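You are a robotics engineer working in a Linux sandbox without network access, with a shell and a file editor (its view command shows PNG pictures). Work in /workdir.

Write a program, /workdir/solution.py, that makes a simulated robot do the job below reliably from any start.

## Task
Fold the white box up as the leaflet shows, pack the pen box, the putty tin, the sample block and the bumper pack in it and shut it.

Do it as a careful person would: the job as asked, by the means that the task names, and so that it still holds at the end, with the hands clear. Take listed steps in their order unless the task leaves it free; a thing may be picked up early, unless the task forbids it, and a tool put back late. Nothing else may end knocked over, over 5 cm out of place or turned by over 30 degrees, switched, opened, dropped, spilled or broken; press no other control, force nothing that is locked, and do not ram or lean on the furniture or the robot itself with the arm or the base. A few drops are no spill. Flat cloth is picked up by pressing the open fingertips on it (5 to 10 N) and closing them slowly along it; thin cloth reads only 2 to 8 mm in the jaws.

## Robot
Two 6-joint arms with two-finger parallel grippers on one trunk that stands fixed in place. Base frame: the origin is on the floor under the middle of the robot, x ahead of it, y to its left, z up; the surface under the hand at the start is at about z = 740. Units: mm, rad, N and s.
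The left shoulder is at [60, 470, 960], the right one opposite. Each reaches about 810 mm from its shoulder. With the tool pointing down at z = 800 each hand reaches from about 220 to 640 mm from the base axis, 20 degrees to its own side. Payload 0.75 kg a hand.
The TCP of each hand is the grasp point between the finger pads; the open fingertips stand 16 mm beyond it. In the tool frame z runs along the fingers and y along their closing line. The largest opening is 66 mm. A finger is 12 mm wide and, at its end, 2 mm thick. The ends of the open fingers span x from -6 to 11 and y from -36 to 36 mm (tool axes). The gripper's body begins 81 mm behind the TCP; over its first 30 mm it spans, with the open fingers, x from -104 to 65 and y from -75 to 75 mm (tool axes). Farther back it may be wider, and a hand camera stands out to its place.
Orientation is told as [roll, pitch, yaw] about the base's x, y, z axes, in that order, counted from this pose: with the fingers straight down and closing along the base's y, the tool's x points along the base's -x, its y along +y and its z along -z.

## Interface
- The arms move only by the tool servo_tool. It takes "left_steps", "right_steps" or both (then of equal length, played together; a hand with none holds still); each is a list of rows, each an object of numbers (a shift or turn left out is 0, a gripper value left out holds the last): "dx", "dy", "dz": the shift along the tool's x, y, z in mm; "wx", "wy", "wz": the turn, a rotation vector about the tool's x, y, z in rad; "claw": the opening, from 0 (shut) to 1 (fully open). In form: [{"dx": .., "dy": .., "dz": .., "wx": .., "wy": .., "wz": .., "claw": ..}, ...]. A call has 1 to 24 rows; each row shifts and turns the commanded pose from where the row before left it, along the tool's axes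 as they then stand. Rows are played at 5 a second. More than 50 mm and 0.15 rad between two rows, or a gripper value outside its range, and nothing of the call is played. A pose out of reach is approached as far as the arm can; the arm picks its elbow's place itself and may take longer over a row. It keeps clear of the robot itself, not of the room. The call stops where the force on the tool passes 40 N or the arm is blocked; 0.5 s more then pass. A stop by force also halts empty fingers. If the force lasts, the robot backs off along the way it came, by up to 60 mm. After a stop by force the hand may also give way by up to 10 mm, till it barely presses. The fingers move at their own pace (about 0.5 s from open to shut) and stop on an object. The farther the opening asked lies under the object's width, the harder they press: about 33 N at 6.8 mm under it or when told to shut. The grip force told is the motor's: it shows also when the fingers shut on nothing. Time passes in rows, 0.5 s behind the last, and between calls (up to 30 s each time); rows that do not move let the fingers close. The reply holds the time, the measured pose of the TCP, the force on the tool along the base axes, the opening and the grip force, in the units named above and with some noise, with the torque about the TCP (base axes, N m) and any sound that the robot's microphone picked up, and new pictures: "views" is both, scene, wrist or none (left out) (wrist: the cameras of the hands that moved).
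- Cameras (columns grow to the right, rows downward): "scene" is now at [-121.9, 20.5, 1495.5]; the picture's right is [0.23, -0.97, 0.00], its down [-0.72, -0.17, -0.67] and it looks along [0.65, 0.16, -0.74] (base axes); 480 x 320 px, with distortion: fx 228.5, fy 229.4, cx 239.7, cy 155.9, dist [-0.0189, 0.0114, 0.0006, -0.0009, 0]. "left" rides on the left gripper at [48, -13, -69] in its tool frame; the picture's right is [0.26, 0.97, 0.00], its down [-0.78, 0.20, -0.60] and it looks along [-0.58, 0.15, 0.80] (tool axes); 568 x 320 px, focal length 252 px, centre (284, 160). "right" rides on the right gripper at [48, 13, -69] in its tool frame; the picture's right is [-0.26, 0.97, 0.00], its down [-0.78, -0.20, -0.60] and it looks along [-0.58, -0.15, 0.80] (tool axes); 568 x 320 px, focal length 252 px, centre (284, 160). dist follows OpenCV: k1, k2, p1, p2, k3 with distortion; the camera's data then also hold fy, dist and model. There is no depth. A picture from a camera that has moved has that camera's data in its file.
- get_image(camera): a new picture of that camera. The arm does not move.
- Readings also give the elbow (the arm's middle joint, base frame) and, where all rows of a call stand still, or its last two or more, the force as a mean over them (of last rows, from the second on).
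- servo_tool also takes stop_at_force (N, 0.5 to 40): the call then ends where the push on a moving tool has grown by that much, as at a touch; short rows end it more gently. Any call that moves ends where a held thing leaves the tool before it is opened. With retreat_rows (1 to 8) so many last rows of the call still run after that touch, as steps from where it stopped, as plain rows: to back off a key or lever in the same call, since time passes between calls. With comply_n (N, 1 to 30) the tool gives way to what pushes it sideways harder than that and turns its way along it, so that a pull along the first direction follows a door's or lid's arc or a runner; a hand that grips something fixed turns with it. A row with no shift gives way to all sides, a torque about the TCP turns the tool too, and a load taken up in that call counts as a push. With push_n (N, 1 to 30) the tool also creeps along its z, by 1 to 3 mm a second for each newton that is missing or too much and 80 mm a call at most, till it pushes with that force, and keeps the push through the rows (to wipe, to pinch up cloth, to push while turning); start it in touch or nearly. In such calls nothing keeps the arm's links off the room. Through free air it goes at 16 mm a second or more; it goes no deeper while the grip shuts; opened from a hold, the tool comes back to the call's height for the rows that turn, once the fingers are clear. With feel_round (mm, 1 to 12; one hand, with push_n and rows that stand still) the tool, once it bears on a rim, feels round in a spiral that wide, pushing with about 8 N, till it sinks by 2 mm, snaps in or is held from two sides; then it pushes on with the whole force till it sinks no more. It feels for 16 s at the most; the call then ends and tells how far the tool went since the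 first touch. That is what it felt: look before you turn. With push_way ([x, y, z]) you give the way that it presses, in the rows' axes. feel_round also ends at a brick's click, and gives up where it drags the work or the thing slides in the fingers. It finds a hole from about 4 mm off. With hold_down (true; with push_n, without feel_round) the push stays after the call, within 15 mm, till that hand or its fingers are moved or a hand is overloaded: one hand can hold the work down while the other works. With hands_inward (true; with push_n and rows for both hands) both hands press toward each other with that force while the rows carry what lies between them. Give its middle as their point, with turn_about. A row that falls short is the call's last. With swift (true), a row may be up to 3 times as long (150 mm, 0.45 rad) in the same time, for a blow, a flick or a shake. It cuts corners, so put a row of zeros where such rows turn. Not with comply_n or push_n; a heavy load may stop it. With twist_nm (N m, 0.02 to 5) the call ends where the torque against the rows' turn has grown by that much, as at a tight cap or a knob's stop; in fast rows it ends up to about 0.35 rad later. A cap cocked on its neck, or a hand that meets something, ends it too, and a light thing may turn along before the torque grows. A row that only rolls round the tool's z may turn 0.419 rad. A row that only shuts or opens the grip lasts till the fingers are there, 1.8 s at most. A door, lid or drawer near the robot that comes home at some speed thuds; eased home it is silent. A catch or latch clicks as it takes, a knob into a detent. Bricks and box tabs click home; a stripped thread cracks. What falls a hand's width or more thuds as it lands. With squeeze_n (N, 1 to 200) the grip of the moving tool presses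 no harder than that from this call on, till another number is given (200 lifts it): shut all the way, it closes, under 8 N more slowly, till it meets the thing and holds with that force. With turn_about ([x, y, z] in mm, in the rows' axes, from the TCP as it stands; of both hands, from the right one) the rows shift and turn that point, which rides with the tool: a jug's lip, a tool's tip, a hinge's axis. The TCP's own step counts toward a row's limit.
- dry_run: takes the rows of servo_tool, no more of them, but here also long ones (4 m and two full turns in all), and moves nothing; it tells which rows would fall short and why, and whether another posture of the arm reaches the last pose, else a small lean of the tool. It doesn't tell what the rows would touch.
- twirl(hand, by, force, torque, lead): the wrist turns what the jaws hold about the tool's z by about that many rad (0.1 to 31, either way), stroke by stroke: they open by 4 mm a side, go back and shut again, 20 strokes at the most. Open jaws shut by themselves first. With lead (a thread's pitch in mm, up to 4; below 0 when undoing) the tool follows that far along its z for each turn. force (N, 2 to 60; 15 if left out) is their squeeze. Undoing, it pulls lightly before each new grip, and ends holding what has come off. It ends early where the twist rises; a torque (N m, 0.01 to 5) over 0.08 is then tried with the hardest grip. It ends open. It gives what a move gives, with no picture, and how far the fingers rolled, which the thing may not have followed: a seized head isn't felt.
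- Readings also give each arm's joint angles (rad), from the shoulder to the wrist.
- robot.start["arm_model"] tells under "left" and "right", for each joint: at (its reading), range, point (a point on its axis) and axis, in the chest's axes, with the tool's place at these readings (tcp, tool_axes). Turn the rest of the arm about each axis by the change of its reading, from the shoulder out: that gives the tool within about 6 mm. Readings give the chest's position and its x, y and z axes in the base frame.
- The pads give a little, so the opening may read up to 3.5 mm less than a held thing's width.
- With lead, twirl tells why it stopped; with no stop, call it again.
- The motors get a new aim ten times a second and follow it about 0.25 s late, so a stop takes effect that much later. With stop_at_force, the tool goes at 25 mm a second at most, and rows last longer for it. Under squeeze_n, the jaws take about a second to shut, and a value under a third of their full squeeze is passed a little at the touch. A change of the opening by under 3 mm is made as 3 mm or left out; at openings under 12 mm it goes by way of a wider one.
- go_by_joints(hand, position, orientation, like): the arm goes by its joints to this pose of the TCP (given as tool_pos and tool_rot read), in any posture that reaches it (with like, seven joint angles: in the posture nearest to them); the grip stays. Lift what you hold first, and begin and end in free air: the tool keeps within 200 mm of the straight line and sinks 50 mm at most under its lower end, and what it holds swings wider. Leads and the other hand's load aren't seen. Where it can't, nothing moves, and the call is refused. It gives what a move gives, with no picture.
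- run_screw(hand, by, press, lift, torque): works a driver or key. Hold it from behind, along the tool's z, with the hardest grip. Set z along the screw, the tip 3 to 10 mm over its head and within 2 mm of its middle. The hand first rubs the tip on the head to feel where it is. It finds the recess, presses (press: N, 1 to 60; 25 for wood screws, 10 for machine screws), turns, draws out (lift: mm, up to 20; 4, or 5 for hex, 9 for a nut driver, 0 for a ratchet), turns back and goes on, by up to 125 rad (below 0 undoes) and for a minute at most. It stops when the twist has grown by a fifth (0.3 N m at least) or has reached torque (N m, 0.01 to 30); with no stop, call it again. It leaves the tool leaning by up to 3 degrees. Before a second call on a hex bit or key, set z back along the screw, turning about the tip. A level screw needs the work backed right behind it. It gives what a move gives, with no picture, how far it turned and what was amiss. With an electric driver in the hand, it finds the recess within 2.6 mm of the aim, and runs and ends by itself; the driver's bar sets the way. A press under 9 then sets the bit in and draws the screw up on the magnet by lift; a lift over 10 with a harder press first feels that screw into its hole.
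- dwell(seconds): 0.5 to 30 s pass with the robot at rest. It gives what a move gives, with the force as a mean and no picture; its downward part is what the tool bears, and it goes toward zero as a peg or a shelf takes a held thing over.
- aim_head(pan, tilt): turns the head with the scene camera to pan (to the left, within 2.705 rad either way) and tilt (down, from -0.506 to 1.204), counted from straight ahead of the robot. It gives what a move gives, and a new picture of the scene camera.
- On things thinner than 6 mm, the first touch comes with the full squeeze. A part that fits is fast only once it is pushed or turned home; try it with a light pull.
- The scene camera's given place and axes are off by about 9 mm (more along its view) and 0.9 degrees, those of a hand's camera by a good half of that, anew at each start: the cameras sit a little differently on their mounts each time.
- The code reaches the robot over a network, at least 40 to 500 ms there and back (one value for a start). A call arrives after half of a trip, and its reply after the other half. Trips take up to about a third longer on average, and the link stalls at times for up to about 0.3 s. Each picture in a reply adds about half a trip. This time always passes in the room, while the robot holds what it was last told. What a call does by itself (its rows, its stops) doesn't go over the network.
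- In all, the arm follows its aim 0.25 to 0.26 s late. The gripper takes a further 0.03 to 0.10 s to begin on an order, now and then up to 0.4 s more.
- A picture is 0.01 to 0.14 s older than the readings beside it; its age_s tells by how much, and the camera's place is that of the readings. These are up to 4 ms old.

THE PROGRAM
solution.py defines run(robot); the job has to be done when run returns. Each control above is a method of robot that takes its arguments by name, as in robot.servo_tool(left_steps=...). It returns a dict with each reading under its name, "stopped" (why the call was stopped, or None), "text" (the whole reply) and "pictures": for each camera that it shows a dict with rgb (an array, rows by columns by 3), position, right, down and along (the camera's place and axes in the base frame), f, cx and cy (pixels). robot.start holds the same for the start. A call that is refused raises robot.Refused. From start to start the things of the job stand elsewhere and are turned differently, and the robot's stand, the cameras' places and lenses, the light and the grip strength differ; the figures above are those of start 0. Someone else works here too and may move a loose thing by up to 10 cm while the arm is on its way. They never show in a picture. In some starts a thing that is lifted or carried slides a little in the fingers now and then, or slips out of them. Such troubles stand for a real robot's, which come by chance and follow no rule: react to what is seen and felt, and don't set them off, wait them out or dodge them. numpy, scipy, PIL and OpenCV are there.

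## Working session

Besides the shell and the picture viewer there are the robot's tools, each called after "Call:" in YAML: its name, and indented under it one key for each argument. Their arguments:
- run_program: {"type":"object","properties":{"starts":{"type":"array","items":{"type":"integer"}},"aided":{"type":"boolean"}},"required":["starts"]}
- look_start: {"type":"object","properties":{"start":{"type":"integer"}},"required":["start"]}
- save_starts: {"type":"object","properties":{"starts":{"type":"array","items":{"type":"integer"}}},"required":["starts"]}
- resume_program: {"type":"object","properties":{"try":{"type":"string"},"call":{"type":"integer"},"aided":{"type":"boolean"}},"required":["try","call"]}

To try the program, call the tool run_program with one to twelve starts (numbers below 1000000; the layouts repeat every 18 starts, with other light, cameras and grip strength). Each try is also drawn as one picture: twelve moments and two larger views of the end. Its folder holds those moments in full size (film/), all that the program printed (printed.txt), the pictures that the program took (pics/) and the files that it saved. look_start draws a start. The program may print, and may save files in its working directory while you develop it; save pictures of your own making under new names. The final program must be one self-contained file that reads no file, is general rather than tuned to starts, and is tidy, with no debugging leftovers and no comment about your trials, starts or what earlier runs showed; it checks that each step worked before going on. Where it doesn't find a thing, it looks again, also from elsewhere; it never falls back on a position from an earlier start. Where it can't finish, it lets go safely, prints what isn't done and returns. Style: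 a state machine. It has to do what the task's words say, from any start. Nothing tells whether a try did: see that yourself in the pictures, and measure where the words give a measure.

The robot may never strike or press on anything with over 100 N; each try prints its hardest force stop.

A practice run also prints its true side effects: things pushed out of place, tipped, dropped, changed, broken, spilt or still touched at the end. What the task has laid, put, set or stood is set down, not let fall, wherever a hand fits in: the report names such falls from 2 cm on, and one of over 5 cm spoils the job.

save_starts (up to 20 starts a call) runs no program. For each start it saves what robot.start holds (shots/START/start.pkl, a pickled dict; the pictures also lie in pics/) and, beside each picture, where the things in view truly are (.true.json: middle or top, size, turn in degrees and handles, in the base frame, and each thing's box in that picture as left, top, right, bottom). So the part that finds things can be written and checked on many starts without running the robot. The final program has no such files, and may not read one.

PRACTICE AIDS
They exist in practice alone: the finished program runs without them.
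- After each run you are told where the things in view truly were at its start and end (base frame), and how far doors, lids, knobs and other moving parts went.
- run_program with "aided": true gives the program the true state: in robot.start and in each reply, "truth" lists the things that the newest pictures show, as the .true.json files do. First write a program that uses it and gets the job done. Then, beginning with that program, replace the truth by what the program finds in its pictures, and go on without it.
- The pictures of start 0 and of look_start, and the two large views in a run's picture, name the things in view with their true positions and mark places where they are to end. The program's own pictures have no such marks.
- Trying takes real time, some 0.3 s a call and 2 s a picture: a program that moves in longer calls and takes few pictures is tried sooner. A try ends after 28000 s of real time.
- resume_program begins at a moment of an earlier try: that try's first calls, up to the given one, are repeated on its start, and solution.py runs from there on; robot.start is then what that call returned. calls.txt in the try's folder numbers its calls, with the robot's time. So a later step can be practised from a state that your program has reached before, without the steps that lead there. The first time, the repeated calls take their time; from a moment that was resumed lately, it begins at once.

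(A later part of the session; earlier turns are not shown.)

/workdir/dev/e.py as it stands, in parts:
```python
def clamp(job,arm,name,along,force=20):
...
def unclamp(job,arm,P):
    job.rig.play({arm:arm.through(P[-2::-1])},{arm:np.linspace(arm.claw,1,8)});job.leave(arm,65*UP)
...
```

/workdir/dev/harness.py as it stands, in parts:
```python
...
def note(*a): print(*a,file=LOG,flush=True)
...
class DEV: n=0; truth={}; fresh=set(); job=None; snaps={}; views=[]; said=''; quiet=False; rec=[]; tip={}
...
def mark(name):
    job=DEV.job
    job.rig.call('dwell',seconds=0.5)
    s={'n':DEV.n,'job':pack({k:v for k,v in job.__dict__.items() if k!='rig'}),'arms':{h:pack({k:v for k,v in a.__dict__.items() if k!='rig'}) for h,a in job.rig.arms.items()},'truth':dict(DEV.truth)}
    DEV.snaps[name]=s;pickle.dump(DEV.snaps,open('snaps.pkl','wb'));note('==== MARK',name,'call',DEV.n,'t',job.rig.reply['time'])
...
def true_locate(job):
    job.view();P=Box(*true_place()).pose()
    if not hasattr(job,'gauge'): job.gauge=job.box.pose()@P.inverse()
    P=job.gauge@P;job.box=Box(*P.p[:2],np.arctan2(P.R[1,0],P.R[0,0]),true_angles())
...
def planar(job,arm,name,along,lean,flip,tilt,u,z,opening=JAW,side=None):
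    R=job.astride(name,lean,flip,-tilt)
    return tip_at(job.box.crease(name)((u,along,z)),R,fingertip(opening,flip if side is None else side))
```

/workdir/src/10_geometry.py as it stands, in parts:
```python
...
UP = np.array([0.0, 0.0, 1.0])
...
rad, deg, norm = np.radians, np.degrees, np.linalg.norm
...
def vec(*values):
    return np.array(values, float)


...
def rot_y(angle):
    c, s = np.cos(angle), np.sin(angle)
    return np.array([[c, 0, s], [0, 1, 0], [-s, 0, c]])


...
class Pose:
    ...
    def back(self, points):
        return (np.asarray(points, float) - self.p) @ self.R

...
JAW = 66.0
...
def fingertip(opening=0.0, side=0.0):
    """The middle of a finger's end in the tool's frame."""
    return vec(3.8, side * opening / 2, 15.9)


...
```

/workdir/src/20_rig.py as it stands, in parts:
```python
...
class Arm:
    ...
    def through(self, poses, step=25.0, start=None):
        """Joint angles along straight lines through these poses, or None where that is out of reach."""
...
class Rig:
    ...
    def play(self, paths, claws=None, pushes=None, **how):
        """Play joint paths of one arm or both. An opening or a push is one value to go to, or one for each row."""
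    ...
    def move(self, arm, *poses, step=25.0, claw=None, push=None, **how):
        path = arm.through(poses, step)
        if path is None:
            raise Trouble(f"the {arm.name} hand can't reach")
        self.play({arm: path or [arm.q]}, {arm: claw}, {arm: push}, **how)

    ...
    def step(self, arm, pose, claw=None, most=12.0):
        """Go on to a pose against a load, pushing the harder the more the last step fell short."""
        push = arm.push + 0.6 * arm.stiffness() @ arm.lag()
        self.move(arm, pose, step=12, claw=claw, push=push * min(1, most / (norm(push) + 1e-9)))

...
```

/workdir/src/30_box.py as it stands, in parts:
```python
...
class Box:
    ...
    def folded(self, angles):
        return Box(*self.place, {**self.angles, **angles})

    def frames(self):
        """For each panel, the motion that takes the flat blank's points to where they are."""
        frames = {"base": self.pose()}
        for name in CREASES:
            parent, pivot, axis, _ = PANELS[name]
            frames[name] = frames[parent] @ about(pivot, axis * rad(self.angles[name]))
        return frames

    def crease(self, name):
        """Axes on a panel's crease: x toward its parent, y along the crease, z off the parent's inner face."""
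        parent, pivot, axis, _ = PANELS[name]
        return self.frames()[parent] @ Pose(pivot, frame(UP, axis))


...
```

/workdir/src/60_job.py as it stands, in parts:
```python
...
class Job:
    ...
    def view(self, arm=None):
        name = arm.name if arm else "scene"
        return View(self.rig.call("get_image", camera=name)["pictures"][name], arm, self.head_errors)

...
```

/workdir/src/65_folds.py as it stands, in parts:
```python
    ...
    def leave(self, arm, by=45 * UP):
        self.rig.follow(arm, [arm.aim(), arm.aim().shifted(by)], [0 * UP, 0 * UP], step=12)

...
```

```bash
cd /workdir && cat src/40_vision.py src/50_planning.py
```

```text
# ---------------------------------------------------------------- seeing

ARM_ERRORS = vec(.012, .012, .012, .035, .02, .05, .005, .008, 5, 4, 5, .007, .007, .007)
HEAD_ERRORS = vec(6, 6, 9, .012, .012, .012)


def camera_mount(hand):
    s = -SIDE[hand]
    return Pose((47.9, 12.8 * s, -69), frame(vec(-0.5767, -0.1527 * s, 0.8025), vec(-0.7759, -0.2052 * s, -0.5966)))


def nudge(errors):
    return Pose(errors[:3], turn(errors[3:]))


class View:
    """A picture with its camera; arm is None for the scene camera."""

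    def __init__(self, picture, arm, head_errors):
        self.arm, self.rgb = arm, np.asarray(picture["rgb"], np.uint8)
        self.focal = vec(picture["f"], picture.get("fy", picture["f"]))
        self.centre = vec(picture["cx"], picture["cy"]) - 0.5
        self.dist = picture.get("dist")
        self.given = Pose(picture["position"], frame(np.array(picture["along"]), np.array(picture["down"])))
        if arm:
            self.q, self.opening = arm.read_joints(), max(arm.opening(), 0.0)
        self.camera = self.true_camera(arm.errors if arm else head_errors)
        smooth = cv2.GaussianBlur(self.rgb.astype(np.float32), (0, 0), 0.8 if arm else 0.5)
        self.blue, self.value = np.ascontiguousarray(smooth[..., 2]), smooth.max(2)
        self.paleness = smooth[..., 2] / (smooth[..., 0] + 1)
        self.bright = np.percentile(self.value, 95)
        size = 5 if arm else 2
        dark = cv2.morphologyEx(np.uint8(self.value < (0.33 if arm else 0.5) * self.bright), cv2.MORPH_OPEN,
                                np.ones((size + 1, size + 1)))
        self.hidden = cv2.dilate(dark, np.ones((2 * size + 1, 2 * size + 1)))

    def true_mount(self, errors):
        return camera_mount(self.arm.name) @ nudge(errors[8:])

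    def true_camera(self, errors):
        if not self.arm:
            return self.given @ nudge(errors)
        return forward(self.arm.name, self.q + self.arm.offsets(self.q, errors)) @ self.true_mount(errors)

    def project(self, points, camera=None):
        local = (camera or self.camera).back(points)
        xy = local[..., :2] / np.maximum(local[..., 2:], 1.0)
        if self.dist is not None:
            k1, k2, p1, p2 = self.dist[:4]
            r2 = np.minimum((xy ** 2).sum(-1, keepdims=True), 4.0)
            xy = (xy * (1 + k1 * r2 + k2 * r2 ** 2) + 2 * xy.prod(-1, keepdims=True) * (p1, p2)
                  + (r2 + 2 * xy ** 2) * (p2, p1))
        return xy * self.focal + self.centre


def sample(image, pixels, outside=0):
    pixels = np.clip(pixels, -1e4, 1e4).astype(np.float32)
    flat = pixels.ndim == 2
    pixels = pixels[None] if flat else pixels
    found = cv2.remap(image, pixels[..., 0], pixels[..., 1], cv2.INTER_LINEAR, borderValue=outside)
    return found[0] if flat else found


def find_steps(image, hidden, pixels, normals, reach, least):
    """Along each normal, where the picture darkens most: whether there is such a step, and its pixel."""
    offsets = np.arange(-reach - 2, reach + 3)
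    lines = pixels[:, None] + normals[:, None] * offsets[:, None]
    profile = sample(image, lines)
    blind = sample(hidden, lines, 255) > 0
    blind = blind[:, :-2] | blind[:, 2:]
    fall = profile[:, :-2] - profile[:, 2:]
    k = np.argmax((fall * ~blind * (1 - 0.3 * (offsets[1:-1] / reach) ** 2))[:, 1:-1], 1) + 1
    rows = np.arange(len(k))
    a, b, c = fall[rows, k - 1], fall[rows, k], fall[rows, k + 1]
    shift = offsets[k + 1] + np.clip(0.5 * (a - c) / (a - 2 * b + c - 1e-6), -1, 1)
    found = (b > least) & (b >= a) & (b >= c) & ~blind[rows, k] & ~blind[:, reach + 1]
    return found, pixels + normals * shift[:, None]


def solve(blocks, x, prior, spread, scale, rounds=3):
    """Robust Gauss-Newton. Each block is (indices of the unknowns that it depends on, function of x)."""
    x = x.copy()
    for _ in range(rounds):
        H, g = np.diag(spread ** -2.0), (x - prior) / spread ** 2
        for indices, misses in blocks:
            r = misses(x)
            if not len(r):
                continue
            J = np.empty((len(r), len(indices)))
            for column, i in enumerate(indices):
                moved = x.copy()
                moved[i] += spread[i] * 1e-3
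                J[:, column] = (misses(moved) - r) / (spread[i] * 1e-3)
            weight = 0.15 / (scale ** 2 + r ** 2)
            H[np.ix_(indices, indices)] += J.T @ (J * weight[:, None])
            g[indices] += J.T @ (r * weight)
        x -= np.linalg.solve(H, g)
    return x, np.sqrt(np.diag(np.linalg.inv(H)))


def table_map(view, height, cell):
    """The picture laid out on a level plane, with each cell's place."""
    x, y = np.meshgrid(np.arange(0, 900, cell), np.arange(-750, 750, cell), indexing="ij")
    places = np.dstack([x, y, np.full(x.shape, height)]).astype(float)
    return sample(view.rgb, view.project(places)).astype(np.float32), places


def find_blank(view):
    """The flat blank in a picture of the scene, or None."""
    cell = 5
    colour, places = table_map(view, CARD, cell)
    paleness = colour[..., 2] / (colour[..., 0] + 1)
    middle = (abs(places[..., 0] - 450) < 220) & (abs(places[..., 1]) < 420)
    white_level = np.percentile(colour[middle, 2], 95)
    lit = colour[..., 0] > 0.6 * white_level
    split = cv2.threshold(np.uint8(np.clip(paleness[middle & lit] * 200, 0, 255)), 0, 1, cv2.THRESH_OTSU)[0] / 200
    white = np.float32((paleness > split) & (colour[..., 2] > 0.78 * white_level))
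    wood = np.float32(lit & (paleness <= split))
    half, best = 70, (0.0, None)
    pad = lambda image: np.pad(image, half)
    for yaw in rad(np.arange(-180, 180, 3)):
        shape = np.zeros((2 * half + 1, 2 * half + 1), np.float32)
        for _, _, _, outline in PANELS.values():
            corners = ((outline - (0, 85, 0)) @ rot_z(yaw).T)[:, 1::-1] / cell + half
            cv2.fillConvexPoly(shape, np.int32(corners * 16), 1.0, shift=4)
        border = cv2.dilate(shape, np.ones((7, 7))) - shape
        score = (cv2.matchTemplate(pad(white - 2 * wood), shape, cv2.TM_CCORR)
                 - 2 * cv2.matchTemplate(pad(white), border, cv2.TM_CCORR)) / shape.sum()
        at = np.unravel_index(score.argmax(), score.shape)
        if score[at] > best[0]:
            best = (score[at], Box(*(places[at] - rot_z(yaw) @ (0, 85, 0))[:2], yaw))
    return best[1] if best[0] > 0.35 else None


def edge_pixels(view, frames, camera=None):
    """The cut edges in a picture: pixels, outward normals, and how many pixels a millimetre of card covers."""
    pixels = view.project(placed(frames), camera)
    normals = unit(view.project(placed(frames, EDGE_POINT + EDGE_ALONG), camera) - pixels)[:, ::-1] * (1, -1)
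    outward = view.project(placed(frames, EDGE_POINT + np.cross(EDGE_ALONG, UP)), camera) - pixels
    gain = (outward * normals).sum(1)
    return pixels, normals * np.sign(gain)[:, None], abs(gain)


def finger_edges(hand, opening):
    """Points on the fingers' outline as the hand's camera sees it, and the outline's direction there."""
    corners = np.array([(17.25, 18.22, -25), (8.85, 0.66, 15.9), (8.85, -0.11, 15.9), (-1.31, -0.11, 15.9),
                        (-15.5, 3.7, -25)]) + (0, opening / 2, 0)
    points, along = [], []
    for s in (1, -1):
        for a, b, count in [(0, 1, 14), (2, 3, 6), (3, 4, 14)][:3 if opening > 40 else 1]:
            a, b = corners[a] * (1, s, 1), corners[b] * (1, s, 1)
            points += list(np.linspace(a, b, count + 2)[1:-1])
            along += [s * unit(b - a)] * count
    return np.array(points), np.array(along)


def calibrate(views, arms, box):
    """Fit the arms' and the cameras' errors and the flat blank's place to pictures of the blank and the fingers.

    Returns the scene camera's errors and the median miss in pixels."""
    spread = np.concatenate([(30, 30, 0.1), HEAD_ERRORS] + [ARM_ERRORS] * len(arms))
    prior = np.concatenate([box.place, np.zeros(len(spread) - 3)])
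    share = {None: np.arange(3, 9), **{arm: 9 + 14 * i + np.arange(14) for i, arm in enumerate(arms)}}

    def blank_block(view, x, reach):
        own = share[view.arm]
        camera, frames = view.true_camera(x[own]), Box(*x[:3]).frames()
        pixels, normals, gain = edge_pixels(view, frames, camera)
        found, seen = find_steps(view.blue, view.hidden, pixels, normals, reach, 0.08 * view.bright)
        found &= (gain * EDGE_FREE > 4) & (camera.back(placed(frames))[:, 2] > 20)
        flat, normals, seen = EDGE_POINT[found] + 0.8 * UP, normals[found], seen[found]
        return np.r_[0:3, own], lambda x: (
            (view.project(Box(*x[:3]).pose()(flat), view.true_camera(x[own])) - seen) * normals).sum(1)

    def finger_block(view, x, reach):
        own = share[view.arm]
        points, along = finger_edges(view.arm.name, view.opening)
        pixels = view.project(points, view.true_mount(x[own]))
        normals = unit(view.project(points + along, view.true_mount(x[own])) - pixels)[:, ::-1] * (1, -1)
        shade = np.minimum(view.value, (0.45 if reach > 4 else 1.0) * view.bright).astype(np.float32)
        found, seen = find_steps(shade, np.zeros_like(view.hidden), pixels, normals, reach, 0.08 * view.bright)
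        points, normals, seen = points[found], normals[found], seen[found]
        return own[8:], lambda x: 0.5 * ((view.project(points, view.true_mount(x[own])) - seen) * normals).sum(1)

    x = prior.copy()
    for reach in (6, 4, 3):
        x, _ = solve([blank_block(view, x, reach) for view in views if not view.arm], x, prior, spread, reach / 4)
    for reach in (40, 32, 24, 16, 10, 6, 4):
        blanks = [blank_block(view, x, reach if view.arm else 3) for view in views]
        fingers = [finger_block(view, x, reach) for view in views if view.arm]
        x, _ = solve(blanks + fingers, x, prior, spread, reach / 6)
    box.place = x[:3]
    for arm in arms:
        arm.errors = x[share[arm]]
        arm.q = arm.joints()
    worst = max(np.median(abs(np.concatenate([misses(x) for view, (_, misses) in zip(views, blanks)
                                              if view.arm is arm] + [[99.0]]))) for arm in arms)
    return x[3:9], worst


# ---------------------------------------------------------------- keeping clear

HAND_BALLS = np.array([(0, y, -93, 21) for y in (-58, -30, 0, 30, 58)] + [
    (0, 0, -130, 34), (0, 0, -170, 34), (0, 0, -200, 40), (-83, 0, -114, 31), (-48, 0, -120, 20), (52, 0, -74, 20)],
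    float)
FINGER_BALLS = np.array([(3.8, 1, 11, 4), (3, 4, 2, 6.5), (2, 7, -10, 11), (1, 11, -28, 16), (0, 12, -55, 20)])
FINGERS = 2 * len(FINGER_BALLS)
DECK_FRONT, DECK_TOP = 165.0, 840.0


def arm_balls(hand, q, opening):
    """Balls that cover an arm, fingers first: their middles and radii."""
    elbow, wrist, tool = links(hand, q)
    finger = FINGER_BALLS + (0, opening / 2, 0, 0)
    balls = np.vstack([finger, finger * (1, -1, 1, 1), HAND_BALLS])
    return np.vstack([tool(balls[:, :3]), np.linspace(wrist, elbow, 7)[1:]]), np.r_[balls[:, 3], [38.0] * 6]


class Obstacles:
    """What an arm must keep off: table, deck, leaflet, the other arm and the box."""

    def __init__(self, arm, other, box, leaflet):
        self.arm, self.leaflet = arm, leaflet
        self.other = arm_balls(other.name, other.q, other.claw * JAW)
        self.frames = box.frames() if box else {}

    def gaps(self, q, opening=None):
        """Each ball's distance from the table, from the box, and from all the rest."""
        middles, radii = arm_balls(self.arm.name, q, self.arm.claw * JAW if opening is None else opening)
        rest = (norm(middles[:, None] - self.other[0], axis=2) - self.other[1]).min(1)
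        rest = np.minimum(rest, np.maximum(middles[:, 0] - DECK_FRONT, middles[:, 2] - DECK_TOP))
        if self.leaflet:
            local = self.leaflet.back(middles)
            beside = np.maximum(abs(local[:, 1]) - 200, local[:, 2] - 280)
            rest = np.minimum(rest, np.maximum(0.2 * local[:, 2] - local[:, 0], beside))
        box = np.full(len(radii), 1e3)
        for name, placing in self.frames.items():
            local = placing.back(middles)
            box = np.minimum(box, np.hypot(local[:, 2], np.minimum(inside_by(PANELS[name][3], local), 0)))
        return middles[:, 2] - TABLE - radii, box - radii, rest - radii

    def room(self, q):
        table, box, rest = self.gaps(q)
        return min(table.min() - 20, box.min(), rest.min())

    def ease(self, poses, opening):
        """How well the arm can pass through these poses: 1 with room to spare, under 0 not at all."""
        worst, before = 1.0, None
        for pose in poses:
            q = (postures(self.arm.name, pose) or [None])[0]
            if not in_range(q) or (before is not None and abs(q - before).max() > 1.5):
                return -9.0
            table, box, rest = self.gaps(q, opening)
            worst = min(worst, (q[2] - 0.4) / 0.35, (q[4] - 0.12) / 0.25, (2.97 - abs(q[5])) / 0.3,
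                        table[FINGERS:].min() / 20, box[FINGERS:].min() / 12, rest.min() / 25)
            before = q
            if worst < 0:
                break
        return worst

    def route(self, goal, start=None):
        """A clear joint path to a posture: direct if it can be, else by way of one or two others."""
        arm = self.arm
        start = arm.q if start is None else start
        ends = [(forward(arm.name, q).p, self.room(q)) for q in (start, goal)]

        def leg(a, b):
            path = arm.swing(b, a)
            for q in np.linspace(a, b, 2 * len(path) + 1)[1:]:
                place = forward(arm.name, q).p
                if self.room(q) < min([18.0] + [room - 1 + 0.15 * norm(place - p) for p, room in ends]):
                    return None
            return path

        direct = leg(start, goal)
        if direct:
            return direct
        chance = np.random.default_rng(0)
        outs, ins = [], []
        for attempt in range(300):
            scatter = min(1.0, attempt / 60)
            part = (0, 1, 0.5)[attempt % 3] if attempt < 18 else chance.uniform()
            via = (start + part * (goal - start) + scatter * chance.normal(size=6) * (0.3, 0.2, 0.3, 0.4, 0.3, 0.4)
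                   - vec(0, 0.08 + 0.07 * (attempt // 3 % 6), 0, 0, 0, 0))
            if not in_range(via):
                continue
            out, into = leg(start, via), leg(via, goal)
            if out and into:
                return out + into
            for other, rest in (ins if out else outs if into else [])[-4:]:
                link = leg(via, other) if out else leg(other, via)
                if link:
                    return out + link + rest if out else rest + link + into
            if out or into:
                (outs if out else ins).append((via, out or into))
        raise Trouble(f"no clear way for the {arm.name} arm")


def leaning(hand, point, out, sideways=0.0, roll=0.0):
    """Tool axes at a point: fingers down, leaning away from the shoulder and sideways."""
    away = point - SHOULDER[hand]
    return rot_z(np.arctan2(away[1], away[0])) @ turn(vec(sideways, -out, 0)) @ DOWNWARD @ rot_z(roll)


def survey_postures(arm, box, obstacles):
    """Postures from which the hand's camera sees the flat blank so that its pictures tell the arm's errors."""
    chance = np.random.default_rng(1)
    points, along = box.pose()(EDGE_POINT[EDGE_FREE > 9]), EDGE_ALONG[EDGE_FREE > 9] @ box.pose().R.T
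    mount, known, chosen = camera_mount(arm.name), np.eye(14), []

    def camera(q, errors):
        return forward(arm.name, q + arm.offsets(q, errors)) @ mount @ nudge(errors[8:])

    def information(q):
        eye = camera(q, np.zeros(14))
        local = eye.back(points)
        u, v = (local[:, :2] / np.maximum(local[:, 2:], 1)).T
        seen = (abs(u) < 1.0) & (abs(v) < 0.55) & ((v < -0.25) | (abs(u) < 0.25))
        if seen.sum() < 50:
            return np.zeros((14, 14))
        normals = unit(np.cross(local[seen], along[seen] @ eye.R))
        J = np.hstack([normals, np.cross(local[seen], normals)]) * 250 / norm(local[seen], axis=1)[:, None]
        steps = [eye.inverse() @ camera(q, errors) for errors in np.diag(ARM_ERRORS)]
        K = np.array([np.r_[step.p, step.R[2, 1], step.R[0, 2], step.R[1, 0]] for step in steps]).T
        doubt = np.linalg.inv(0.3 * J.T @ J + 1e-6 * np.eye(6)) + np.diag([0.3] * 3 + [4e-6] * 3)
        return K.T @ np.linalg.solve(doubt, K)

    for roll in (0, 0.9, 1.7, 2.4, 0.4, -0.9, -1.7, -2.4):
        candidates = []
        for _ in range(1500):
            place = box.pose()(chance.uniform((-170, -260, 65), (140, 380, 170)))
            R = leaning(arm.name, place, chance.uniform(-0.3, 0.8), chance.uniform(-0.6, 0.6),
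                        roll + chance.uniform(-0.3, 0.3))
            q = (postures(arm.name, Pose(place, R)) or [None])[0]
            if in_range(q) and q[4] > 0.35 and abs(q[3]) < 1.3 and q[2] > 0.5 and obstacles.room(q) > 30:
                candidates.append((q, information(q)))
                if len(candidates) == 50:
                    break
        if candidates:
            q, gained = max(candidates, key=lambda c: np.linalg.slogdet(known + c[1])[1])
            known = known + gained
            chosen.append(q)
    return chosen
```

```bash
cd /workdir && cat src/60_job.py src/65_folds.py dev/harness.py dev/build.py dev/clamp.py dev/e.py dev/show.py dev/last.sh
```

```text
# ---------------------------------------------------------------- the job

LEANS = (20, -20, 28, -28, 10, -10, 36, -36, 43, -43)


class Job:
    def __init__(self, robot):
        self.rig = Rig(robot)
        self.left, self.right = self.rig.arms["left"], self.rig.arms["right"]
        self.head_errors = np.zeros(6)
        self.box = self.leaflet = None

    def other(self, arm):
        return self.right if arm is self.left else self.left

    def obstacles(self, arm):
        return Obstacles(arm, self.other(arm), self.box, self.leaflet)

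    def view(self, arm=None):
        name = arm.name if arm else "scene"
        return View(self.rig.call("get_image", camera=name)["pictures"][name], arm, self.head_errors)

    def travel(self, arm, q, claw=None):
        arm.trim *= 0.3
        self.rig.play({arm: self.obstacles(arm).route(q) + [q]}, None if claw is None else {arm: claw})

    def rest_pose(self, arm):
        return Pose((300, 480 * SIDE[arm.name], 1000), DOWNWARD)

    def rest(self, arm):
        self.travel(arm, postures(arm.name, self.rest_pose(arm))[0])

    def survey(self):
        rig = self.rig
        for arm in rig.arms.values():
            rig.anchor(arm, self.rest_pose(arm))
        rig.call("aim_head", pan=0.0, tilt=0.85)
        views = [self.view()]
        self.box = find_blank(views[0])
        self.leaflet = Pose((self.box.place[0] + 220, self.box.place[1], TABLE))
        for arm in rig.arms.values():
            for q in survey_postures(arm, self.box, self.obstacles(arm)):
                self.travel(arm, q)
                views.append(self.view(arm))
            self.rest(arm)
        self.head_errors, miss = calibrate(views, list(rig.arms.values()), self.box)
        note("calibrated", miss, self.box.place)

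    # ------------------------------------------------------------ strokes

    def best(self, arm, stroke, options, opening=JAW):
        """The first of the options that lets the arm do a stroke with ease, else the easiest."""
        obstacles, best = self.obstacles(arm), (0.0, None)
        for option in options:
            ease = obstacles.ease(stroke(*option), opening)
            if ease > best[0]:
                best = (ease, option)
            if ease >= 1:
                break
        if best[1] is None:
            raise Trouble(f"the {arm.name} hand has no room")
        note("best", arm.name, round(best[0], 2), best[1])
        return best[1]

    def approach(self, arm, pose, claw, way=25 * UP):
        self.travel(arm, postures(arm.name, pose.shifted(way))[0], claw)
        self.rig.move(arm, pose, step=8)

    def leave(self, arm, by=45 * UP):
        self.rig.follow(arm, [arm.aim(), arm.aim().shifted(by)], [0 * UP, 0 * UP], step=12)

    def hold(self, arm, x, y, force=26.0):
        """Press the card to the table with both fingertips."""
        point = self.box.pose()((x, y, 1.5))

        def stroke(swing, lean):
            R = rot_z(rad(swing) * -SIDE[arm.name]) @ leaning(arm.name, point, rad(lean))
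            return [tip_at(point + height * UP, R, low_corner(R)) for height in (0, 60)]

        option = self.best(arm, stroke, itertools.product((20, 35, 0, -20), (38, 30, 20, 45, 10)))
        self.approach(arm, stroke(*option)[0], 1.0, 60 * UP)
        self.rig.move(arm, push=-force * UP)

    def astride(self, name, lean, flip, tilt):
        """Tool axes with the jaws across a crease, leaning along it and tilted about it."""
        axes = frame(vec(0, np.sin(rad(lean)), -np.cos(rad(lean))), vec(-flip, 0, 0))
        return self.box.crease(name).R @ rot_y(rad(tilt)) @ axes

    def touch_down(self, arm, pose, claw):
        """Set a fingertip down on what should be at a pose. Returns how much higher that really is."""
        self.approach(arm, pose.shifted(UP), claw, 18 * UP)
        self.rig.move(arm, pose, push=-7 * UP)
        return (arm.pose().p - pose.p) * UP

    def fold_up(self, arm, name, width, along, peak, give=13.0):
        """Fold a flat panel up. A finger presses into its edge and lifts it, each time with a deeper hold."""
        rig, crease = self.rig, self.box.crease(name)
        inward = crease.R[:, 0]

        def stroke(lean, flip, start=0.0, end=peak):
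            R = self.astride(name, lean, flip, -6)
            depth = min(width * np.sin(rad(start)), 14)
            tips = [rot_y(a) @ (-width, along, -1.2) + depth * rot_y(max(a, rad(79)))[:, 0] for a in arc(start, end)]
            return [tip_at(crease(tip), R, low_corner(R, JAW, flip)) for tip in [tips[0] - (7 + depth / 3, 0, 0)] + tips]

        def arc(start, end):
            return rad(start + (end - start) * np.linspace(0, 1, 7 + int((end - start) / 18)) ** 1.5)

        def lift(poses, start, end, bite):
            rig.follow(arm, poses[2:], [crease.R @ rot_y(a) @ (np.interp(deg(a), (35, 85), (bite, 0)), 0,
                                                                np.interp(deg(a) - start, (0, 12, 90), (0, 135, 180)) / width)
                                        for a in arc(start, end)[1:]])

        option = self.best(arm, stroke, itertools.product(LEANS, (1, -1)))
        rest = max(self.box.angles[name], 0)
        higher = self.touch_down(arm, stroke(*option)[0], 1.0)
        for bite in (7, 6, 8, 5, 9) * 2:
            end = give + (16 if rest < 4 else 42)
            poses = [pose.shifted(higher) for pose in stroke(*option, rest, end)]
            rig.follow(arm, [poses[0], poses[1], poses[1]], [0 * UP, 7 * inward, 8 * inward - 3 * UP] if rest < 4 else [0 * UP, 3 * inward, 4 * inward])
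            met = arm.pose().p - poses[1].p
            lift([pose.shifted(met) for pose in poses], rest, end, bite * (1 if rest < 4 and width < 60 else 0.7))
            reached = arm.pose().p - met - poses[-1].p
            if reached @ inward < 5:
                rest = 0.59 * (end + deg(reached[2] / width) - give)
            note('rest', rest)
            rig.follow(arm, [poses[-1], poses[0].shifted((poses[-1].p - poses[0].p) * UP / 2)], [0 * UP] * 2, step=12)
            if rest > 17:
                break
        else:
            raise Trouble(f"the {name} doesn't come up")
        self.box.angles[name] = rest
        if peak > 60:
            poses = stroke(*option, rest, peak)
            rig.follow(arm, poses[:2], [0 * UP, 3 * inward])
            lift(poses, rest, peak, 4)
            rig.call("dwell", seconds=7)
            rig.follow(arm, [poses[-3], poses[-5], poses[-5].shifted(crease.R @ (-8, 0, 30))], [0 * UP] * 3, step=12)

    def fold_ear(self, arm, name, peak):
        """Sweep an ear round its crease with the shut fingers."""
        _, pivot, _, _ = PANELS[name]
        now = self.box.angles[name]
        way = np.sign(peak - now)
        spot = vec(np.sign(pivot[0]) * 120, np.sign(pivot[1]) * 130, -9 * way)
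        frames = [self.box.folded({name: angle}).frames()[name] for angle in np.linspace(now - 22 * way, peak, 12)]
        rise = 45 * np.sign(pivot[0]) * frames[0].R[:, 0]

        def stroke(*option):
            R = leaning(arm.name, frames[0](spot), *rad(option))
            return [tip_at(placing(spot), R) for placing in frames]

        options = sorted(itertools.product((-10, 0, 10, 20, 30), (0, -15, 15), (0,)),
                         key=lambda option: stroke(*option)[0].R[:, 2] @ rise)
        poses = stroke(*self.best(arm, stroke, options, 0.0))
        self.approach(arm, poses[0], 0.0, rise)
        self.rig.follow(arm, poses[1:], [way * placing.R[:, 2] for placing in frames[1:]], step=14)
        self.rig.call("dwell", seconds=5)
        self.rig.follow(arm, [poses[-3], poses[-5], poses[-7], poses[-7].shifted(rise)], [0 * UP] * 4, step=16)

    def slide(self, goal):
        """Slide the flat blank to a place with a hand pressed on each end."""
        spots = {self.front_arm: vec(0, -60, 1.5), self.lid_arm: vec(0, 220, 1.5)}
        count = int(max(norm(goal[:2] - self.box.place[:2]), 200 * abs(goal[2] - self.box.place[2])) / 6) + 2
        boxes = [Box(*place).pose() for place in np.linspace(self.box.place, goal, count)]
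        paths, pushes = {}, {}
        for arm, spot in spots.items():
            def stroke(lean):
                R = leaning(arm.name, boxes[0](spot), rad(lean))
                return [tip_at(box(spot), R, low_corner(R)) for box in boxes]
            poses = stroke(*self.best(arm, stroke, [(10,), (20,), (30,), (0,), (40,)], 0.0))
            self.approach(arm, poses[0], 0.0)
            self.rig.move(arm, push=-16 * UP)
            paths[arm] = arm.through(poses[1:])
        self.rig.play(paths)
        for arm in spots:
            self.leave(arm)


# ---- development harness
import pickle, base64, time, traceback
np.set_printoptions(precision=1,suppress=True,linewidth=200,legacy='1.25')
LOG=open('log.txt','w')
def note(*a): print(*a,file=LOG,flush=True)
TRUE={'left side':'side-','right side':'side+','left front ear':'front ear-','right front ear':'front ear+','left back ear':'back ear-','right back ear':'back ear+','front wall':'front','wall top':'rim','inner wall':'inner','back wall':'back','lid':'lid','left lid wing':'wing-','right lid wing':'wing+','lid flap':'flap'}
SHORT=lambda n:n.replace('front ear','fe').replace('back ear','be').replace('side','s').replace('wing','w')
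class DEV: n=0; truth={}; fresh=set(); job=None; snaps={}; views=[]; said=''; quiet=False; rec=[]; tip={}
def tsum():
    d=DEV.truth
    s=' '.join(f"{SHORT(v)}={d['white box '+k]['now']:.0f}" for k,v in TRUE.items() if 'white box '+k in DEV.fresh and abs(d['white box '+k]['now'])>1.4)
    b=d.get('white box')
    s=('[%.0f %.0f %.0f y%.0f t%.0f] '%(*b['centre'],b['yaw'],b['tilt']) if b else '')+s
    if s==DEV.said: return ''
    DEV.said=s; return s
def true_angles(): return {v:DEV.truth['white box '+k]['now'] for k,v in TRUE.items() if 'white box '+k in DEV.truth}
def pack(v):
    if isinstance(v,Arm): return ('@arm',v.name)
    if isinstance(v,dict): return {pack(k):pack(x) for k,x in v.items()}
    if isinstance(v,list): return [pack(x) for x in v]
    if isinstance(v,np.ndarray): return v.copy()
    if type(v).__name__ in('Pose','Box','Thing','Room'): return ('@obj',type(v).__name__,pack(v.__dict__))
    return v
def unpack(v,job):
    if isinstance(v,tuple) and len(v) and isinstance(v[0],str) and v[0]=='@arm': return job.rig.arms[v[1]]
    if isinstance(v,tuple) and len(v) and isinstance(v[0],str) and v[0]=='@obj':
        c=globals()[v[1]];o=c.__new__(c);o.__dict__.update(unpack(v[2],job));return o
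    if isinstance(v,dict): return {unpack(k,job):unpack(x,job) for k,x in v.items()}
    if isinstance(v,list): return [unpack(x,job) for x in v]
    return v
def mark(name):
    job=DEV.job
    job.rig.call('dwell',seconds=0.5)
    s={'n':DEV.n,'job':pack({k:v for k,v in job.__dict__.items() if k!='rig'}),'arms':{h:pack({k:v for k,v in a.__dict__.items() if k!='rig'}) for h,a in job.rig.arms.items()},'truth':dict(DEV.truth)}
    DEV.snaps[name]=s;pickle.dump(DEV.snaps,open('snaps.pkl','wb'));note('==== MARK',name,'call',DEV.n,'t',job.rig.reply['time'])
_call=Rig.call
def _logged(self,control,**kw):
    r=_call(self,control,**kw);DEV.n+=1
    if 'truth' in r:
        DEV.fresh={t['name'] for t in r['truth']};DEV.truth.update({t['name']:t for t in r['truth']})
    for h,a in self.arms.items():
        if h+'_steps' in kw: DEV.rec.append((DEV.n,h,nearest_posture(h,a.told,a.q),a.read_joints(),a.force(),np.array(r[h+'_wrist_torque']),a.q.copy(),a.joints(),a.lead.copy()))
    if DEV.quiet and not r['stopped']: return r
    extra=[l for l in r['text'].split('\n') if (l.split(':')[0] not in r or 'sound' in l or 'hear' in l) and 'mean' not in l]
    s=''
    for h,a in self.arms.items():
        if h+'_steps' in kw:
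            m,w=a.pose(),a.aim();B=DEV.job.box.pose() if DEV.job.box else Pose()
            s+=f" {h[0].upper()}{len(kw[h+'_steps'])} {B.back(m(DEV.tip.get(h,fingertip()))).round(1)} e{((m(fingertip())-w(fingertip()))@B.R).round(1)} F{(a.force()@B.R).round().astype(int)} o{a.opening():.1f} g{r[h+'_grasp_force']:.0f}"
            if abs(a.joints()-a.q).max()>.15: s+=f' POSTURE{a.joints()} {a.q}'
    t=tsum()
    if s or t or extra: note(DEV.n,' '.join((s or control).split()),(r['stopped'] or '')[:85],extra or '',t)
    return r
Rig.call=_logged
_view=Job.view
def _seen(self,arm=None):
    v=_view(self,arm)
    DEV.views.append({'n':DEV.n,'arm':arm and arm.name,'png':cv2.imencode('.png',v.rgb)[1],'cam':{'f':v.focal[0],'fy':v.focal[1],'cx':v.centre[0]+.5,'cy':v.centre[1]+.5,'dist':v.dist,'position':v.given.p,'along':v.given.R[:,2],'down':v.given.R[:,1]},'reply':{k:x for k,x in self.rig.reply.items() if k not in('pictures','truth','text')},'errors':{h:a.errors.copy() for h,a in self.rig.arms.items()},'head':self.head_errors.copy(),'box':pack(self.box),'truth':{k:DEV.truth[k] for k in DEV.fresh}})
    return v
Job.view=_seen
def true_place():
    A=[];Bp=[]
    for k,v in TRUE.items():
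        t=DEV.truth.get('white box '+k)
        if t and 'white box '+k in DEV.fresh:
            A.append(Box(0,0,0,true_angles()).crease(v).p[:2]);Bp.append(t['pivot'][:2])
    b=DEV.truth['white box'];c=np.array(b['centre'][:2])
    if len(A)<4: return vec(*c,rad(b['yaw']))
    A=np.array(A+[(0,0)]);Bp=np.array(Bp+[c]);a,b=A-A.mean(0),Bp-Bp.mean(0)
    yaw=np.arctan2((a[:,0]*b[:,1]-a[:,1]*b[:,0]).sum(),(a*b).sum())
    return vec(*(Bp.mean(0)-rot_z(yaw)[:2,:2]@A.mean(0)),yaw)
def true_locate(job):
    job.view();P=Box(*true_place()).pose()
    if not hasattr(job,'gauge'): job.gauge=job.box.pose()@P.inverse()
    P=job.gauge@P;job.box=Box(*P.p[:2],np.arctan2(P.R[1,0],P.R[0,0]),true_angles())
def run(robot):
    job=DEV.job=Job(robot)
    s=SNAP and pickle.loads(base64.b64decode(SNAP))
    if s and robot.start.get('time',1)>0:
        job.__dict__.update(unpack(s['job'],job));DEV.n=s['n'];DEV.truth=s['truth']
        for h,a in job.rig.arms.items(): a.drive=s['arms'][h]['q'];a.__dict__.update(unpack(s['arms'][h],job))
    try: experiment(job)
    except Exception: note(traceback.format_exc()[-900:])
    pickle.dump(DEV.views,open('views.pkl','wb'));pickle.dump(DEV.rec,open('rec.pkl','wb'))
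def planar(job,arm,name,along,lean,flip,tilt,u,z,opening=JAW,side=None):
    R=job.astride(name,lean,flip,-tilt)
    return tip_at(job.box.crease(name)((u,along,z)),R,fingertip(opening,flip if side is None else side))
# usage: build.py experiment.py [run_dir mark]
import sys,glob,pickle,base64
s=''.join(open(f).read() for f in sorted(glob.glob('/workdir/src/*.py')))
snap=None
if len(sys.argv)>2:
    d=glob.glob('/workdir/runs/'+sys.argv[2]+'*')[0]
    m=pickle.load(open(d+'/snaps.pkl','rb'))[sys.argv[3]];snap=base64.b64encode(pickle.dumps(m));print('resume',d,'call',m['n'])
if len(sys.argv)>1: s+=open('/workdir/dev/harness.py').read()+f'\nSNAP={snap!r}\n'+open(sys.argv[1]).read()
compile(s,'solution.py','exec');open('/workdir/solution.py','w').write(s)
def clamp(job,arm,name,along,force=20):
    rig=job.rig;C=job.box.crease(name)
    O=np.linspace(JAW,31,8)
    def stroke(lean,flip):
        Rm=job.astride(name,lean,flip,8)
        P=[tip_at(C((28,along,1.5)),Rm,low_corner(Rm,o,-flip)) for o in O]
        return P+[P[0].shifted(60*UP)]
    P=stroke(*job.best(arm,stroke,itertools.product([int(np.sign(-along))*a for a in (36,28,43,20)],(1,-1))))
    job.approach(arm,P[0],1.0,60*UP);rig.move(arm,push=-force*UP)
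    rig.play({arm:arm.through(P[1:-1])},{arm:O[1:]/JAW})
    return P
def unclamp(job,arm,P):
    job.rig.play({arm:arm.through(P[-2::-1])},{arm:np.linspace(arm.claw,1,8)});job.leave(arm,65*UP)
def clamp(job,arm,name,along,force=20):
    rig=job.rig;C=job.box.crease(name)
    O=np.linspace(JAW,31,8)
    def stroke(lean,flip):
        Rm=job.astride(name,lean,flip,8)
        P=[tip_at(C((28,along,1.5)),Rm,low_corner(Rm,o,-flip)) for o in O]
        return P+[P[0].shifted(60*UP)]
    P=stroke(*job.best(arm,stroke,itertools.product([int(np.sign(-along))*a for a in (36,28,43,20)],(1,-1))))
    job.approach(arm,P[0],1.0,60*UP);rig.move(arm,push=-force*UP)
    rig.play({arm:arm.through(P[1:-1])},{arm:O[1:]/JAW})
    return P
def unclamp(job,arm,P):
    job.rig.play({arm:arm.through(P[-2::-1])},{arm:np.linspace(arm.claw,1,8)});job.leave(arm,65*UP)
def experiment(job):
    rig,L,R=job.rig,job.left,job.right
    C=job.box.crease('front');inward=C.R[:,0];flip=-1
    def at(lean,front,rim,r,tilt,opening,side,off=-1.5):
        F=job.box.folded({'front':front,'rim':rim}).frames()['rim']
        return tip_at(F((0,-145.6-r,off)),job.astride('front',lean,flip,-tilt),fingertip(opening,side))
    rig.move(R,R.aim().shifted(8*UP),push=1.5*inward+1.5*UP)
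    rig.move(R,at(0,15,7,37,42,66,flip,-6),at(0,25,8,20,45,66,flip,-6),at(0,32,8,1.5,45,66,flip,-2),step=10)
    rig.step(R,at(0,32,8,1.5,45,66,flip,-2))
    O=np.linspace(66,0,9)[1:]
    rig.play({R:R.through([at(0,32,8,1.5,45,max(o,3),flip) for o in O]+[at(0,32,8,1.5,45,3,flip)]*2)},{R:list(O/JAW)+[0,0]},squeeze_n=200)
    DEV.tip['right']=fingertip()
    for f,a in [(26,30),(20,50),(14,70),(10,90),(8,105),(8,114)]:
        rig.step(R,at(0,f,a,1.5,85-f-a,0,0,0),most=4);note('   ',f,a,R.push@C.R)
    rig.call('dwell',seconds=7);job.view(L)
    for f,a in [(12,90),(18,65)]: rig.step(R,at(0,f,a,1.5,90-f-a,0,0,0),most=2)
    rig.play({R:[R.q]*3},{R:0.3},{R:0*UP});rig.shift(R,-65*R.aim().R[:,2]);true_locate(job);job.view(L)
    mark('hem')
# usage: show.py run(prefix or -) cols scale n1 n2 ... (call numbers; none = all)
from load import *
def rundir(a): return sorted(glob.glob('/workdir/runs/'+('' if a=='-' else a)+'*'))[-1 if a=='-' else 0]
def getviews(a): return pickle.load(open(rundir(a)+'/views.pkl','rb'))
def mkview(d):
    rig=Rig(FakeRobot(d['reply']))
    for h,a in rig.arms.items(): a.errors=d['errors'][h];a.q=a.joints()
    v=View({**d['cam'],'rgb':cv2.imdecode(d['png'],1)},d['arm'] and rig.arms[d['arm']],d['head']);v.rig=rig;return v
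def mkbox(d): b=d['box'][2];return Box(*b['place'],b['angles'])
def crop(v,d,im,k=1):
    if d['arm']: return np.ascontiguousarray(im[::-1,::-1])
    u=v.project(mkbox(d).pose()([0,50,50])).astype(int) if d['box'] else (240,160)
    x,y=np.clip(u[0]-95,0,290),np.clip(u[1]-60,0,210)
    return cv2.resize(im[y*k:(y+107)*k,x*k:(x+190)*k],(568,320),interpolation=cv2.INTER_CUBIC)
if __name__=='__main__':
    ns=list(map(int,sys.argv[4:]));ims=[]
    for d in getviews(sys.argv[1]):
        if ns and (d['n'] not in ns if ns[0]>0 else d['n']<-ns[0]): continue
        v=mkview(d);im=crop(v,d,v.rgb[...,::-1]);cv2.putText(im,f"{d['n']} {d['arm'] or ''}",(5,20),0,.7,(0,255,255),2);ims.append(im)
    grid(ims,int(sys.argv[2]),scale=float(sys.argv[3]))
ls -d /workdir/runs/* | tail -1
```

```bash
cd /workdir && for r in 061 063 050; do echo "=== $r"; sed -n '/^SNAP=/,$p' runs/${r}_start3/solution.py | tail -n +2; done; ls runs | tail -5
```

```text
=== 061
def clamp(job,arm,name,along,force=20):
    rig=job.rig;C=job.box.crease(name)
    O=np.linspace(JAW,31,8)
    def stroke(lean,flip):
        Rm=job.astride(name,lean,flip,8)
        P=[tip_at(C((28,along,1.5)),Rm,low_corner(Rm,o,-flip)) for o in O]
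        return P+[P[0].shifted(60*UP)]
    P=stroke(*job.best(arm,stroke,itertools.product([int(np.sign(-along))*a for a in (36,28,43,20)],(1,-1))))
    job.approach(arm,P[0],1.0,60*UP);rig.move(arm,push=-force*UP)
    rig.play({arm:arm.through(P[1:-1])},{arm:O[1:]/JAW})
    return P
def unclamp(job,arm,P):
    job.rig.play({arm:arm.through(P[-2::-1])},{arm:np.linspace(arm.claw,1,8)});job.leave(arm,65*UP)
def experiment(job):
    rig,L,R=job.rig,job.left,job.right
    flip=-1
    DEV.quiet=True
    job.leave(L,70*UP);PL=clamp(job,L,'side-',60);true_locate(job);DEV.quiet=False
    C=job.box.crease('front');inward=C.R[:,0]
    P=lambda u,z,t,o: planar(job,R,'front',20,-15,flip,t,u,z,o)
    DEV.tip['right']=fingertip(66,flip)
    rig.move(R,P(-100,2,35,0));rig.move(R,P(-100,2,35,0).shifted(60*UP),claw=1.0);rig.move(R,P(-66,50,35,66),P(-66,2,35,66))
    for f in (12,25,40,55,68,78,85,89):
        t=np.interp(f,(40,90),(35,-6));K=rot_y(rad(f))@(-56.5,0,-1.5)+12*vec(np.sin(rad(t+5)),0,-np.cos(rad(t+5)))
        rig.step(R,P(K[0],max(K[2],1),t,66),1.0,6);note('   ',f,R.push@C.R)
    job.view(L)
    rig.move(R,P(-2.5,8.5,-6,66),step=8);rig.move(R,push=R.push*(1,1,0)-20*UP);rig.move(R,push=-20*UP)
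    mark('clamped')
    unclamp(job,L,PL);job.view(L);PL=clamp(job,L,'side+',-60);job.view(L)
    mark('both')
    true_locate(job);C=job.box.crease('front')
    rig.move(R,push=2.5*inward-20*UP);rig.move(R,push=2.5*inward);rig.move(R,P(-2.5,42,-6,66),P(-2.5,42,38,66),step=10)
    for b,z in [(68,42),(80,41),(90,40),(100,38),(110,36),(120,33),(130,30),(140,27),(150,25),(160,22)]:
        tip=vec(0,0,55.8)+rot_y(rad(90+b))@(-34,0,-2.5);d=tip-(-2.5,0,z);o=norm(d)
        DEV.tip['right']=fingertip(o,-flip)
        rig.step(R,P(-2.5,z,deg(np.arctan2(d[2],d[0])),o),o/JAW,10);note('   ',b,round(o),R.push@C.R)
        if b in(100,130): job.view(L)
    mark('over')
    for o in (12,9,6,0,0):
        rig.move(R,P(-2,22,0,max(o,9.7)),claw=o/JAW,push=-5*UP)
    job.view(L)
    mark('squeezed')
=== 063
def clamp(job,arm,name,along,force=20):
    rig=job.rig;C=job.box.crease(name)
    O=np.linspace(JAW,31,8)
    def stroke(lean,flip):
        Rm=job.astride(name,lean,flip,8)
        P=[tip_at(C((28,along,1.5)),Rm,low_corner(Rm,o,-flip)) for o in O]
        return P+[P[0].shifted(60*UP)]
    P=stroke(*job.best(arm,stroke,itertools.product([int(np.sign(-along))*a for a in (36,28,43,20)],(1,-1))))
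    job.approach(arm,P[0],1.0,60*UP);rig.move(arm,push=-force*UP)
    rig.play({arm:arm.through(P[1:-1])},{arm:O[1:]/JAW})
    return P
def unclamp(job,arm,P):
    job.rig.play({arm:arm.through(P[-2::-1])},{arm:np.linspace(arm.claw,1,8)});job.leave(arm,65*UP)
def experiment(job):
    rig,L,R=job.rig,job.left,job.right
    flip=-1
    rig.move(L,push=L.push-12*UP)
    P=lambda u,z,t,o: planar(job,R,'front',20,-15,flip,t,u,z,o)
    DEV.tip['right']=fingertip(66,flip)
    true_locate(job);C=job.box.crease('front');inward=C.R[:,0]
    rig.move(R,push=1.5*inward-20*UP);rig.move(R,push=1.5*inward);rig.move(R,P(-3.5,47,-6,66),step=8,push=1.5*inward+UP);rig.move(R,P(-3.5,47,48,66),step=16)
    was=1.5
    for f,b,r,z,ff in [(85,70,24,46,1),(84,75,30,43,0),(83,81,33,41,-1),(82,87,34,40,-2),(82,93,34,40,-2),(82,100,34,38,-2),(82,107,34,36,-2),(82,114,34,35,-1),(82,121,34,33,0),(82,130,34,30,1),(83,140,34,27,2),(84,150,34,25,2),(85,160,34,22,2)]:
        W=rot_y(rad(f-90));tip=W@(vec(0,0,55.8)+rot_y(rad(90+b))@(-r,0,-2.5));out=W@(-3.5,0,z);d=tip-out;o=norm(d);t=deg(np.arctan2(d[2],d[0]))
        DEV.tip['right']=fingertip(o,-flip)
        if b==70:
            O=np.linspace(66,o+4,7)[1:];rig.play({R:R.through([P(out[0],out[2],t,k) for k in O])},{R:O/JAW})
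        R.push=R.push+(ff-was)*inward;was=ff
        rig.step(R,P(out[0],out[2],t,o),o/JAW,10);note('   ',b,round(o),R.push@C.R)
    mark('over')
    for o in (12,9,6,0,0):
        rig.move(R,P(-3,22,0,max(o,9.7)),claw=o/JAW,push=2*inward-5*UP)
    job.view(R)
    mark('squeezed')
=== 050
PATH=[(8,10,42,66),(11,22,35,66),(14,35,27,66),(17,48,18,66),(20,62,10,66),(25,75,10,60),(33,85,10,50),(45,90,10,40),(58,92,10,35),(70,95,10,30),(80,100,10,30),(85,110,10,30),(86,120,10,30),(86,130,10,30)]
def grip(job,arm,name,W,along,depth=16):
    rig=job.rig;C=job.box.crease(name);a=job.box.angles[name]
    def stroke(lean,flip):
        Rm=job.astride(name,lean,flip,a-90)
        return [tip_at(C(rot_y(rad(a))@(-W+d,along,0)),Rm) for d in (depth,-25)]
    P=stroke(*job.best(arm,stroke,itertools.product(LEANS,(1,-1)),30))
    job.approach(arm,P[0],0.45,P[1].p-P[0].p);rig.play({arm:[arm.q]*4},{arm:0.0})
    return P
def experiment(job):
    rig,L,R=job.rig,job.left,job.right;job.front_arm,job.lid_arm=R,L
    DEV.quiet=True;job.leave(L,70*UP);job.rest(R);true_locate(job)
    G=grip(job,L,'side-',49.5,-30);rig.shift(L,42*UP,step=8);job.view()
    note([DEV.truth['white box '+n]['centre'] for n in ('inner wall','lid') ])
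    C=job.box.crease('front');inward=C.R[:,0];W=101.1
    def at(lean,flip,front,rim,inner,r,tilt,opening,side,off=-1.5):
        F=job.box.folded({'front':front,'rim':rim,'inner':inner}).frames()['inner']
        return tip_at(F((0,-152.3-r,off)),job.astride('front',lean,flip,-tilt),fingertip(opening,side))
    def stroke(lean,flip):
        Rm=job.astride('front',lean,flip,-45)
        return [tip_at(C((u,0,-1.2)),Rm,low_corner(Rm,JAW,flip)) for u in (-W+9,-W-20)]+[at(lean,flip,f,b-min(b/2,10),min(b/2,10),32,t,o,flip,-1.5-max(0,85-t-f-b)*0.22) for f,b,t,o in PATH]
    lean,flip=opt=job.best(R,stroke,itertools.product((0,)+LEANS,(1,-1)));P=stroke(*opt)
    DEV.tip['right']=fingertip(JAW,flip)
    job.approach(R,P[1].shifted(3*UP),1.0);rig.move(R,P[0].shifted(3*UP),step=8);rig.move(R,P[0],push=-10*UP)
    rig.move(L,G[0].shifted(15*UP),step=8);rig.play({L:[L.q]*3},{L:0.45});rig.move(L,G[1].shifted(15*UP),step=12);job.view(R)
    job.hold(L,-10,70,22);true_locate(job)
    mark('wedged');DEV.quiet=False
    rig.move(R,P[0].shifted(8*UP),push=2*inward+UP)
    for p,w in zip(P[2:],PATH):
        DEV.tip['right']=fingertip(w[3],flip);rig.step(R,p,w[3]/JAW);note('   ',w,'push',R.push@C.R)
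    DEV.views.clear();job.view(R);job.view(L)
    mark('over')
    job.leave(R,60*UP);job.view(R);true_locate(job);mark('free')
060_start3
061_start3
062_start3
063_start3
064_start3
```

```bash
cd /workdir && cp dev/e.py dev/twist.py && cat dev/clamp.py > dev/e.py && cat >> dev/e.py <<'EOF'
def experiment(job):
    rig,L,R=job.rig,job.left,job.right
    flip=-1
    DEV.quiet=True
    job.leave(L,70*UP);PL=clamp(job,L,'side-',60);rig.move(L,push=L.push-8*UP,squeeze_n=200);true_locate(job);DEV.quiet=False
    C=job.box.crease('front');inward=C.R[:,0]
    P=lambda u,z,t,o: planar(job,R,'front',20,-15,flip,t,u,z,o)
    DEV.tip['right']=fingertip(66,flip)
    rig.move(R,P(-62,75,35,66),claw=1.0);rig.move(R,P(-60,2,35,66))
    for f in (12,25,40,55,68,78,85,88):
        t=np.interp(f,(40,90),(35,-6));K=rot_y(rad(f))@(-50,0,-1.5)+12*vec(np.sin(rad(t+5)),0,-np.cos(rad(t+5)))
        rig.step(R,P(K[0],max(K[2],1),t,66),1.0,6);note('   ',f,R.push@C.R)
    job.view(L)
    rig.move(R,P(-2.5,8.5,-6,66),step=8);rig.move(R,push=R.push*(1,1,0)-20*UP);rig.move(R,push=-20*UP)
    mark('clamped')
    unclamp(job,L,PL);job.view(L);PL=clamp(job,L,'side+',-60);rig.move(L,push=L.push-12*UP);job.view(L)
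    true_locate(job);C=job.box.crease('front');inward=C.R[:,0]
    mark('both')
    rig.move(R,push=1.5*inward-20*UP);rig.move(R,push=1.5*inward);rig.move(R,P(-3.5,44,-6,66),step=8,push=1.5*inward+UP);rig.move(R,P(-3.5,44,48,66),step=16)
    was=1.5;first=True
    for f,b,r,z,ff in [(87,65,20,43,1),(87,75,26,40,0),(86,85,30,37,-1),(86,95,32,35,-1),(86,105,32,34,-1),(86,115,32,33,-1),(86,125,32,31,0),(86,135,32,28,1),(86,145,32,25,2),(87,155,32,22,2),(88,165,32,20,2)]:
        rim=min(b,90)
        tip=C.back(job.box.folded({'front':f,'rim':rim,'inner':b-rim}).frames()['inner']((0,-152.3-r,-2.5)));out=rot_y(rad(f-90))@(-2.5,0,z);d=tip-out;o=norm(d);t=deg(np.arctan2(d[2],d[0]))
        DEV.tip['right']=fingertip(o,-flip)
        if first:
            first=False;O=np.linspace(66,o+4,7)[1:];rig.play({R:R.through([P(out[0],out[2],t,k) for k in O])},{R:O/JAW})
        R.push=R.push+(ff-was)*inward;was=ff
        rig.step(R,P(out[0],out[2],t,o),o/JAW,10);note('   ',b,round(o),round(t),R.push@C.R)
    mark('over')
    for o in (12,9,6,0,0):
        rig.move(R,P(-2,20,0,max(o,9.7)),claw=o/JAW,push=2*inward-3*UP)
    job.view(R)
    mark('squeezed')
EOF
python3 dev/build.py dev/e.py 064 hem
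```

```text
resume /workdir/runs/064_start3 call 154
```

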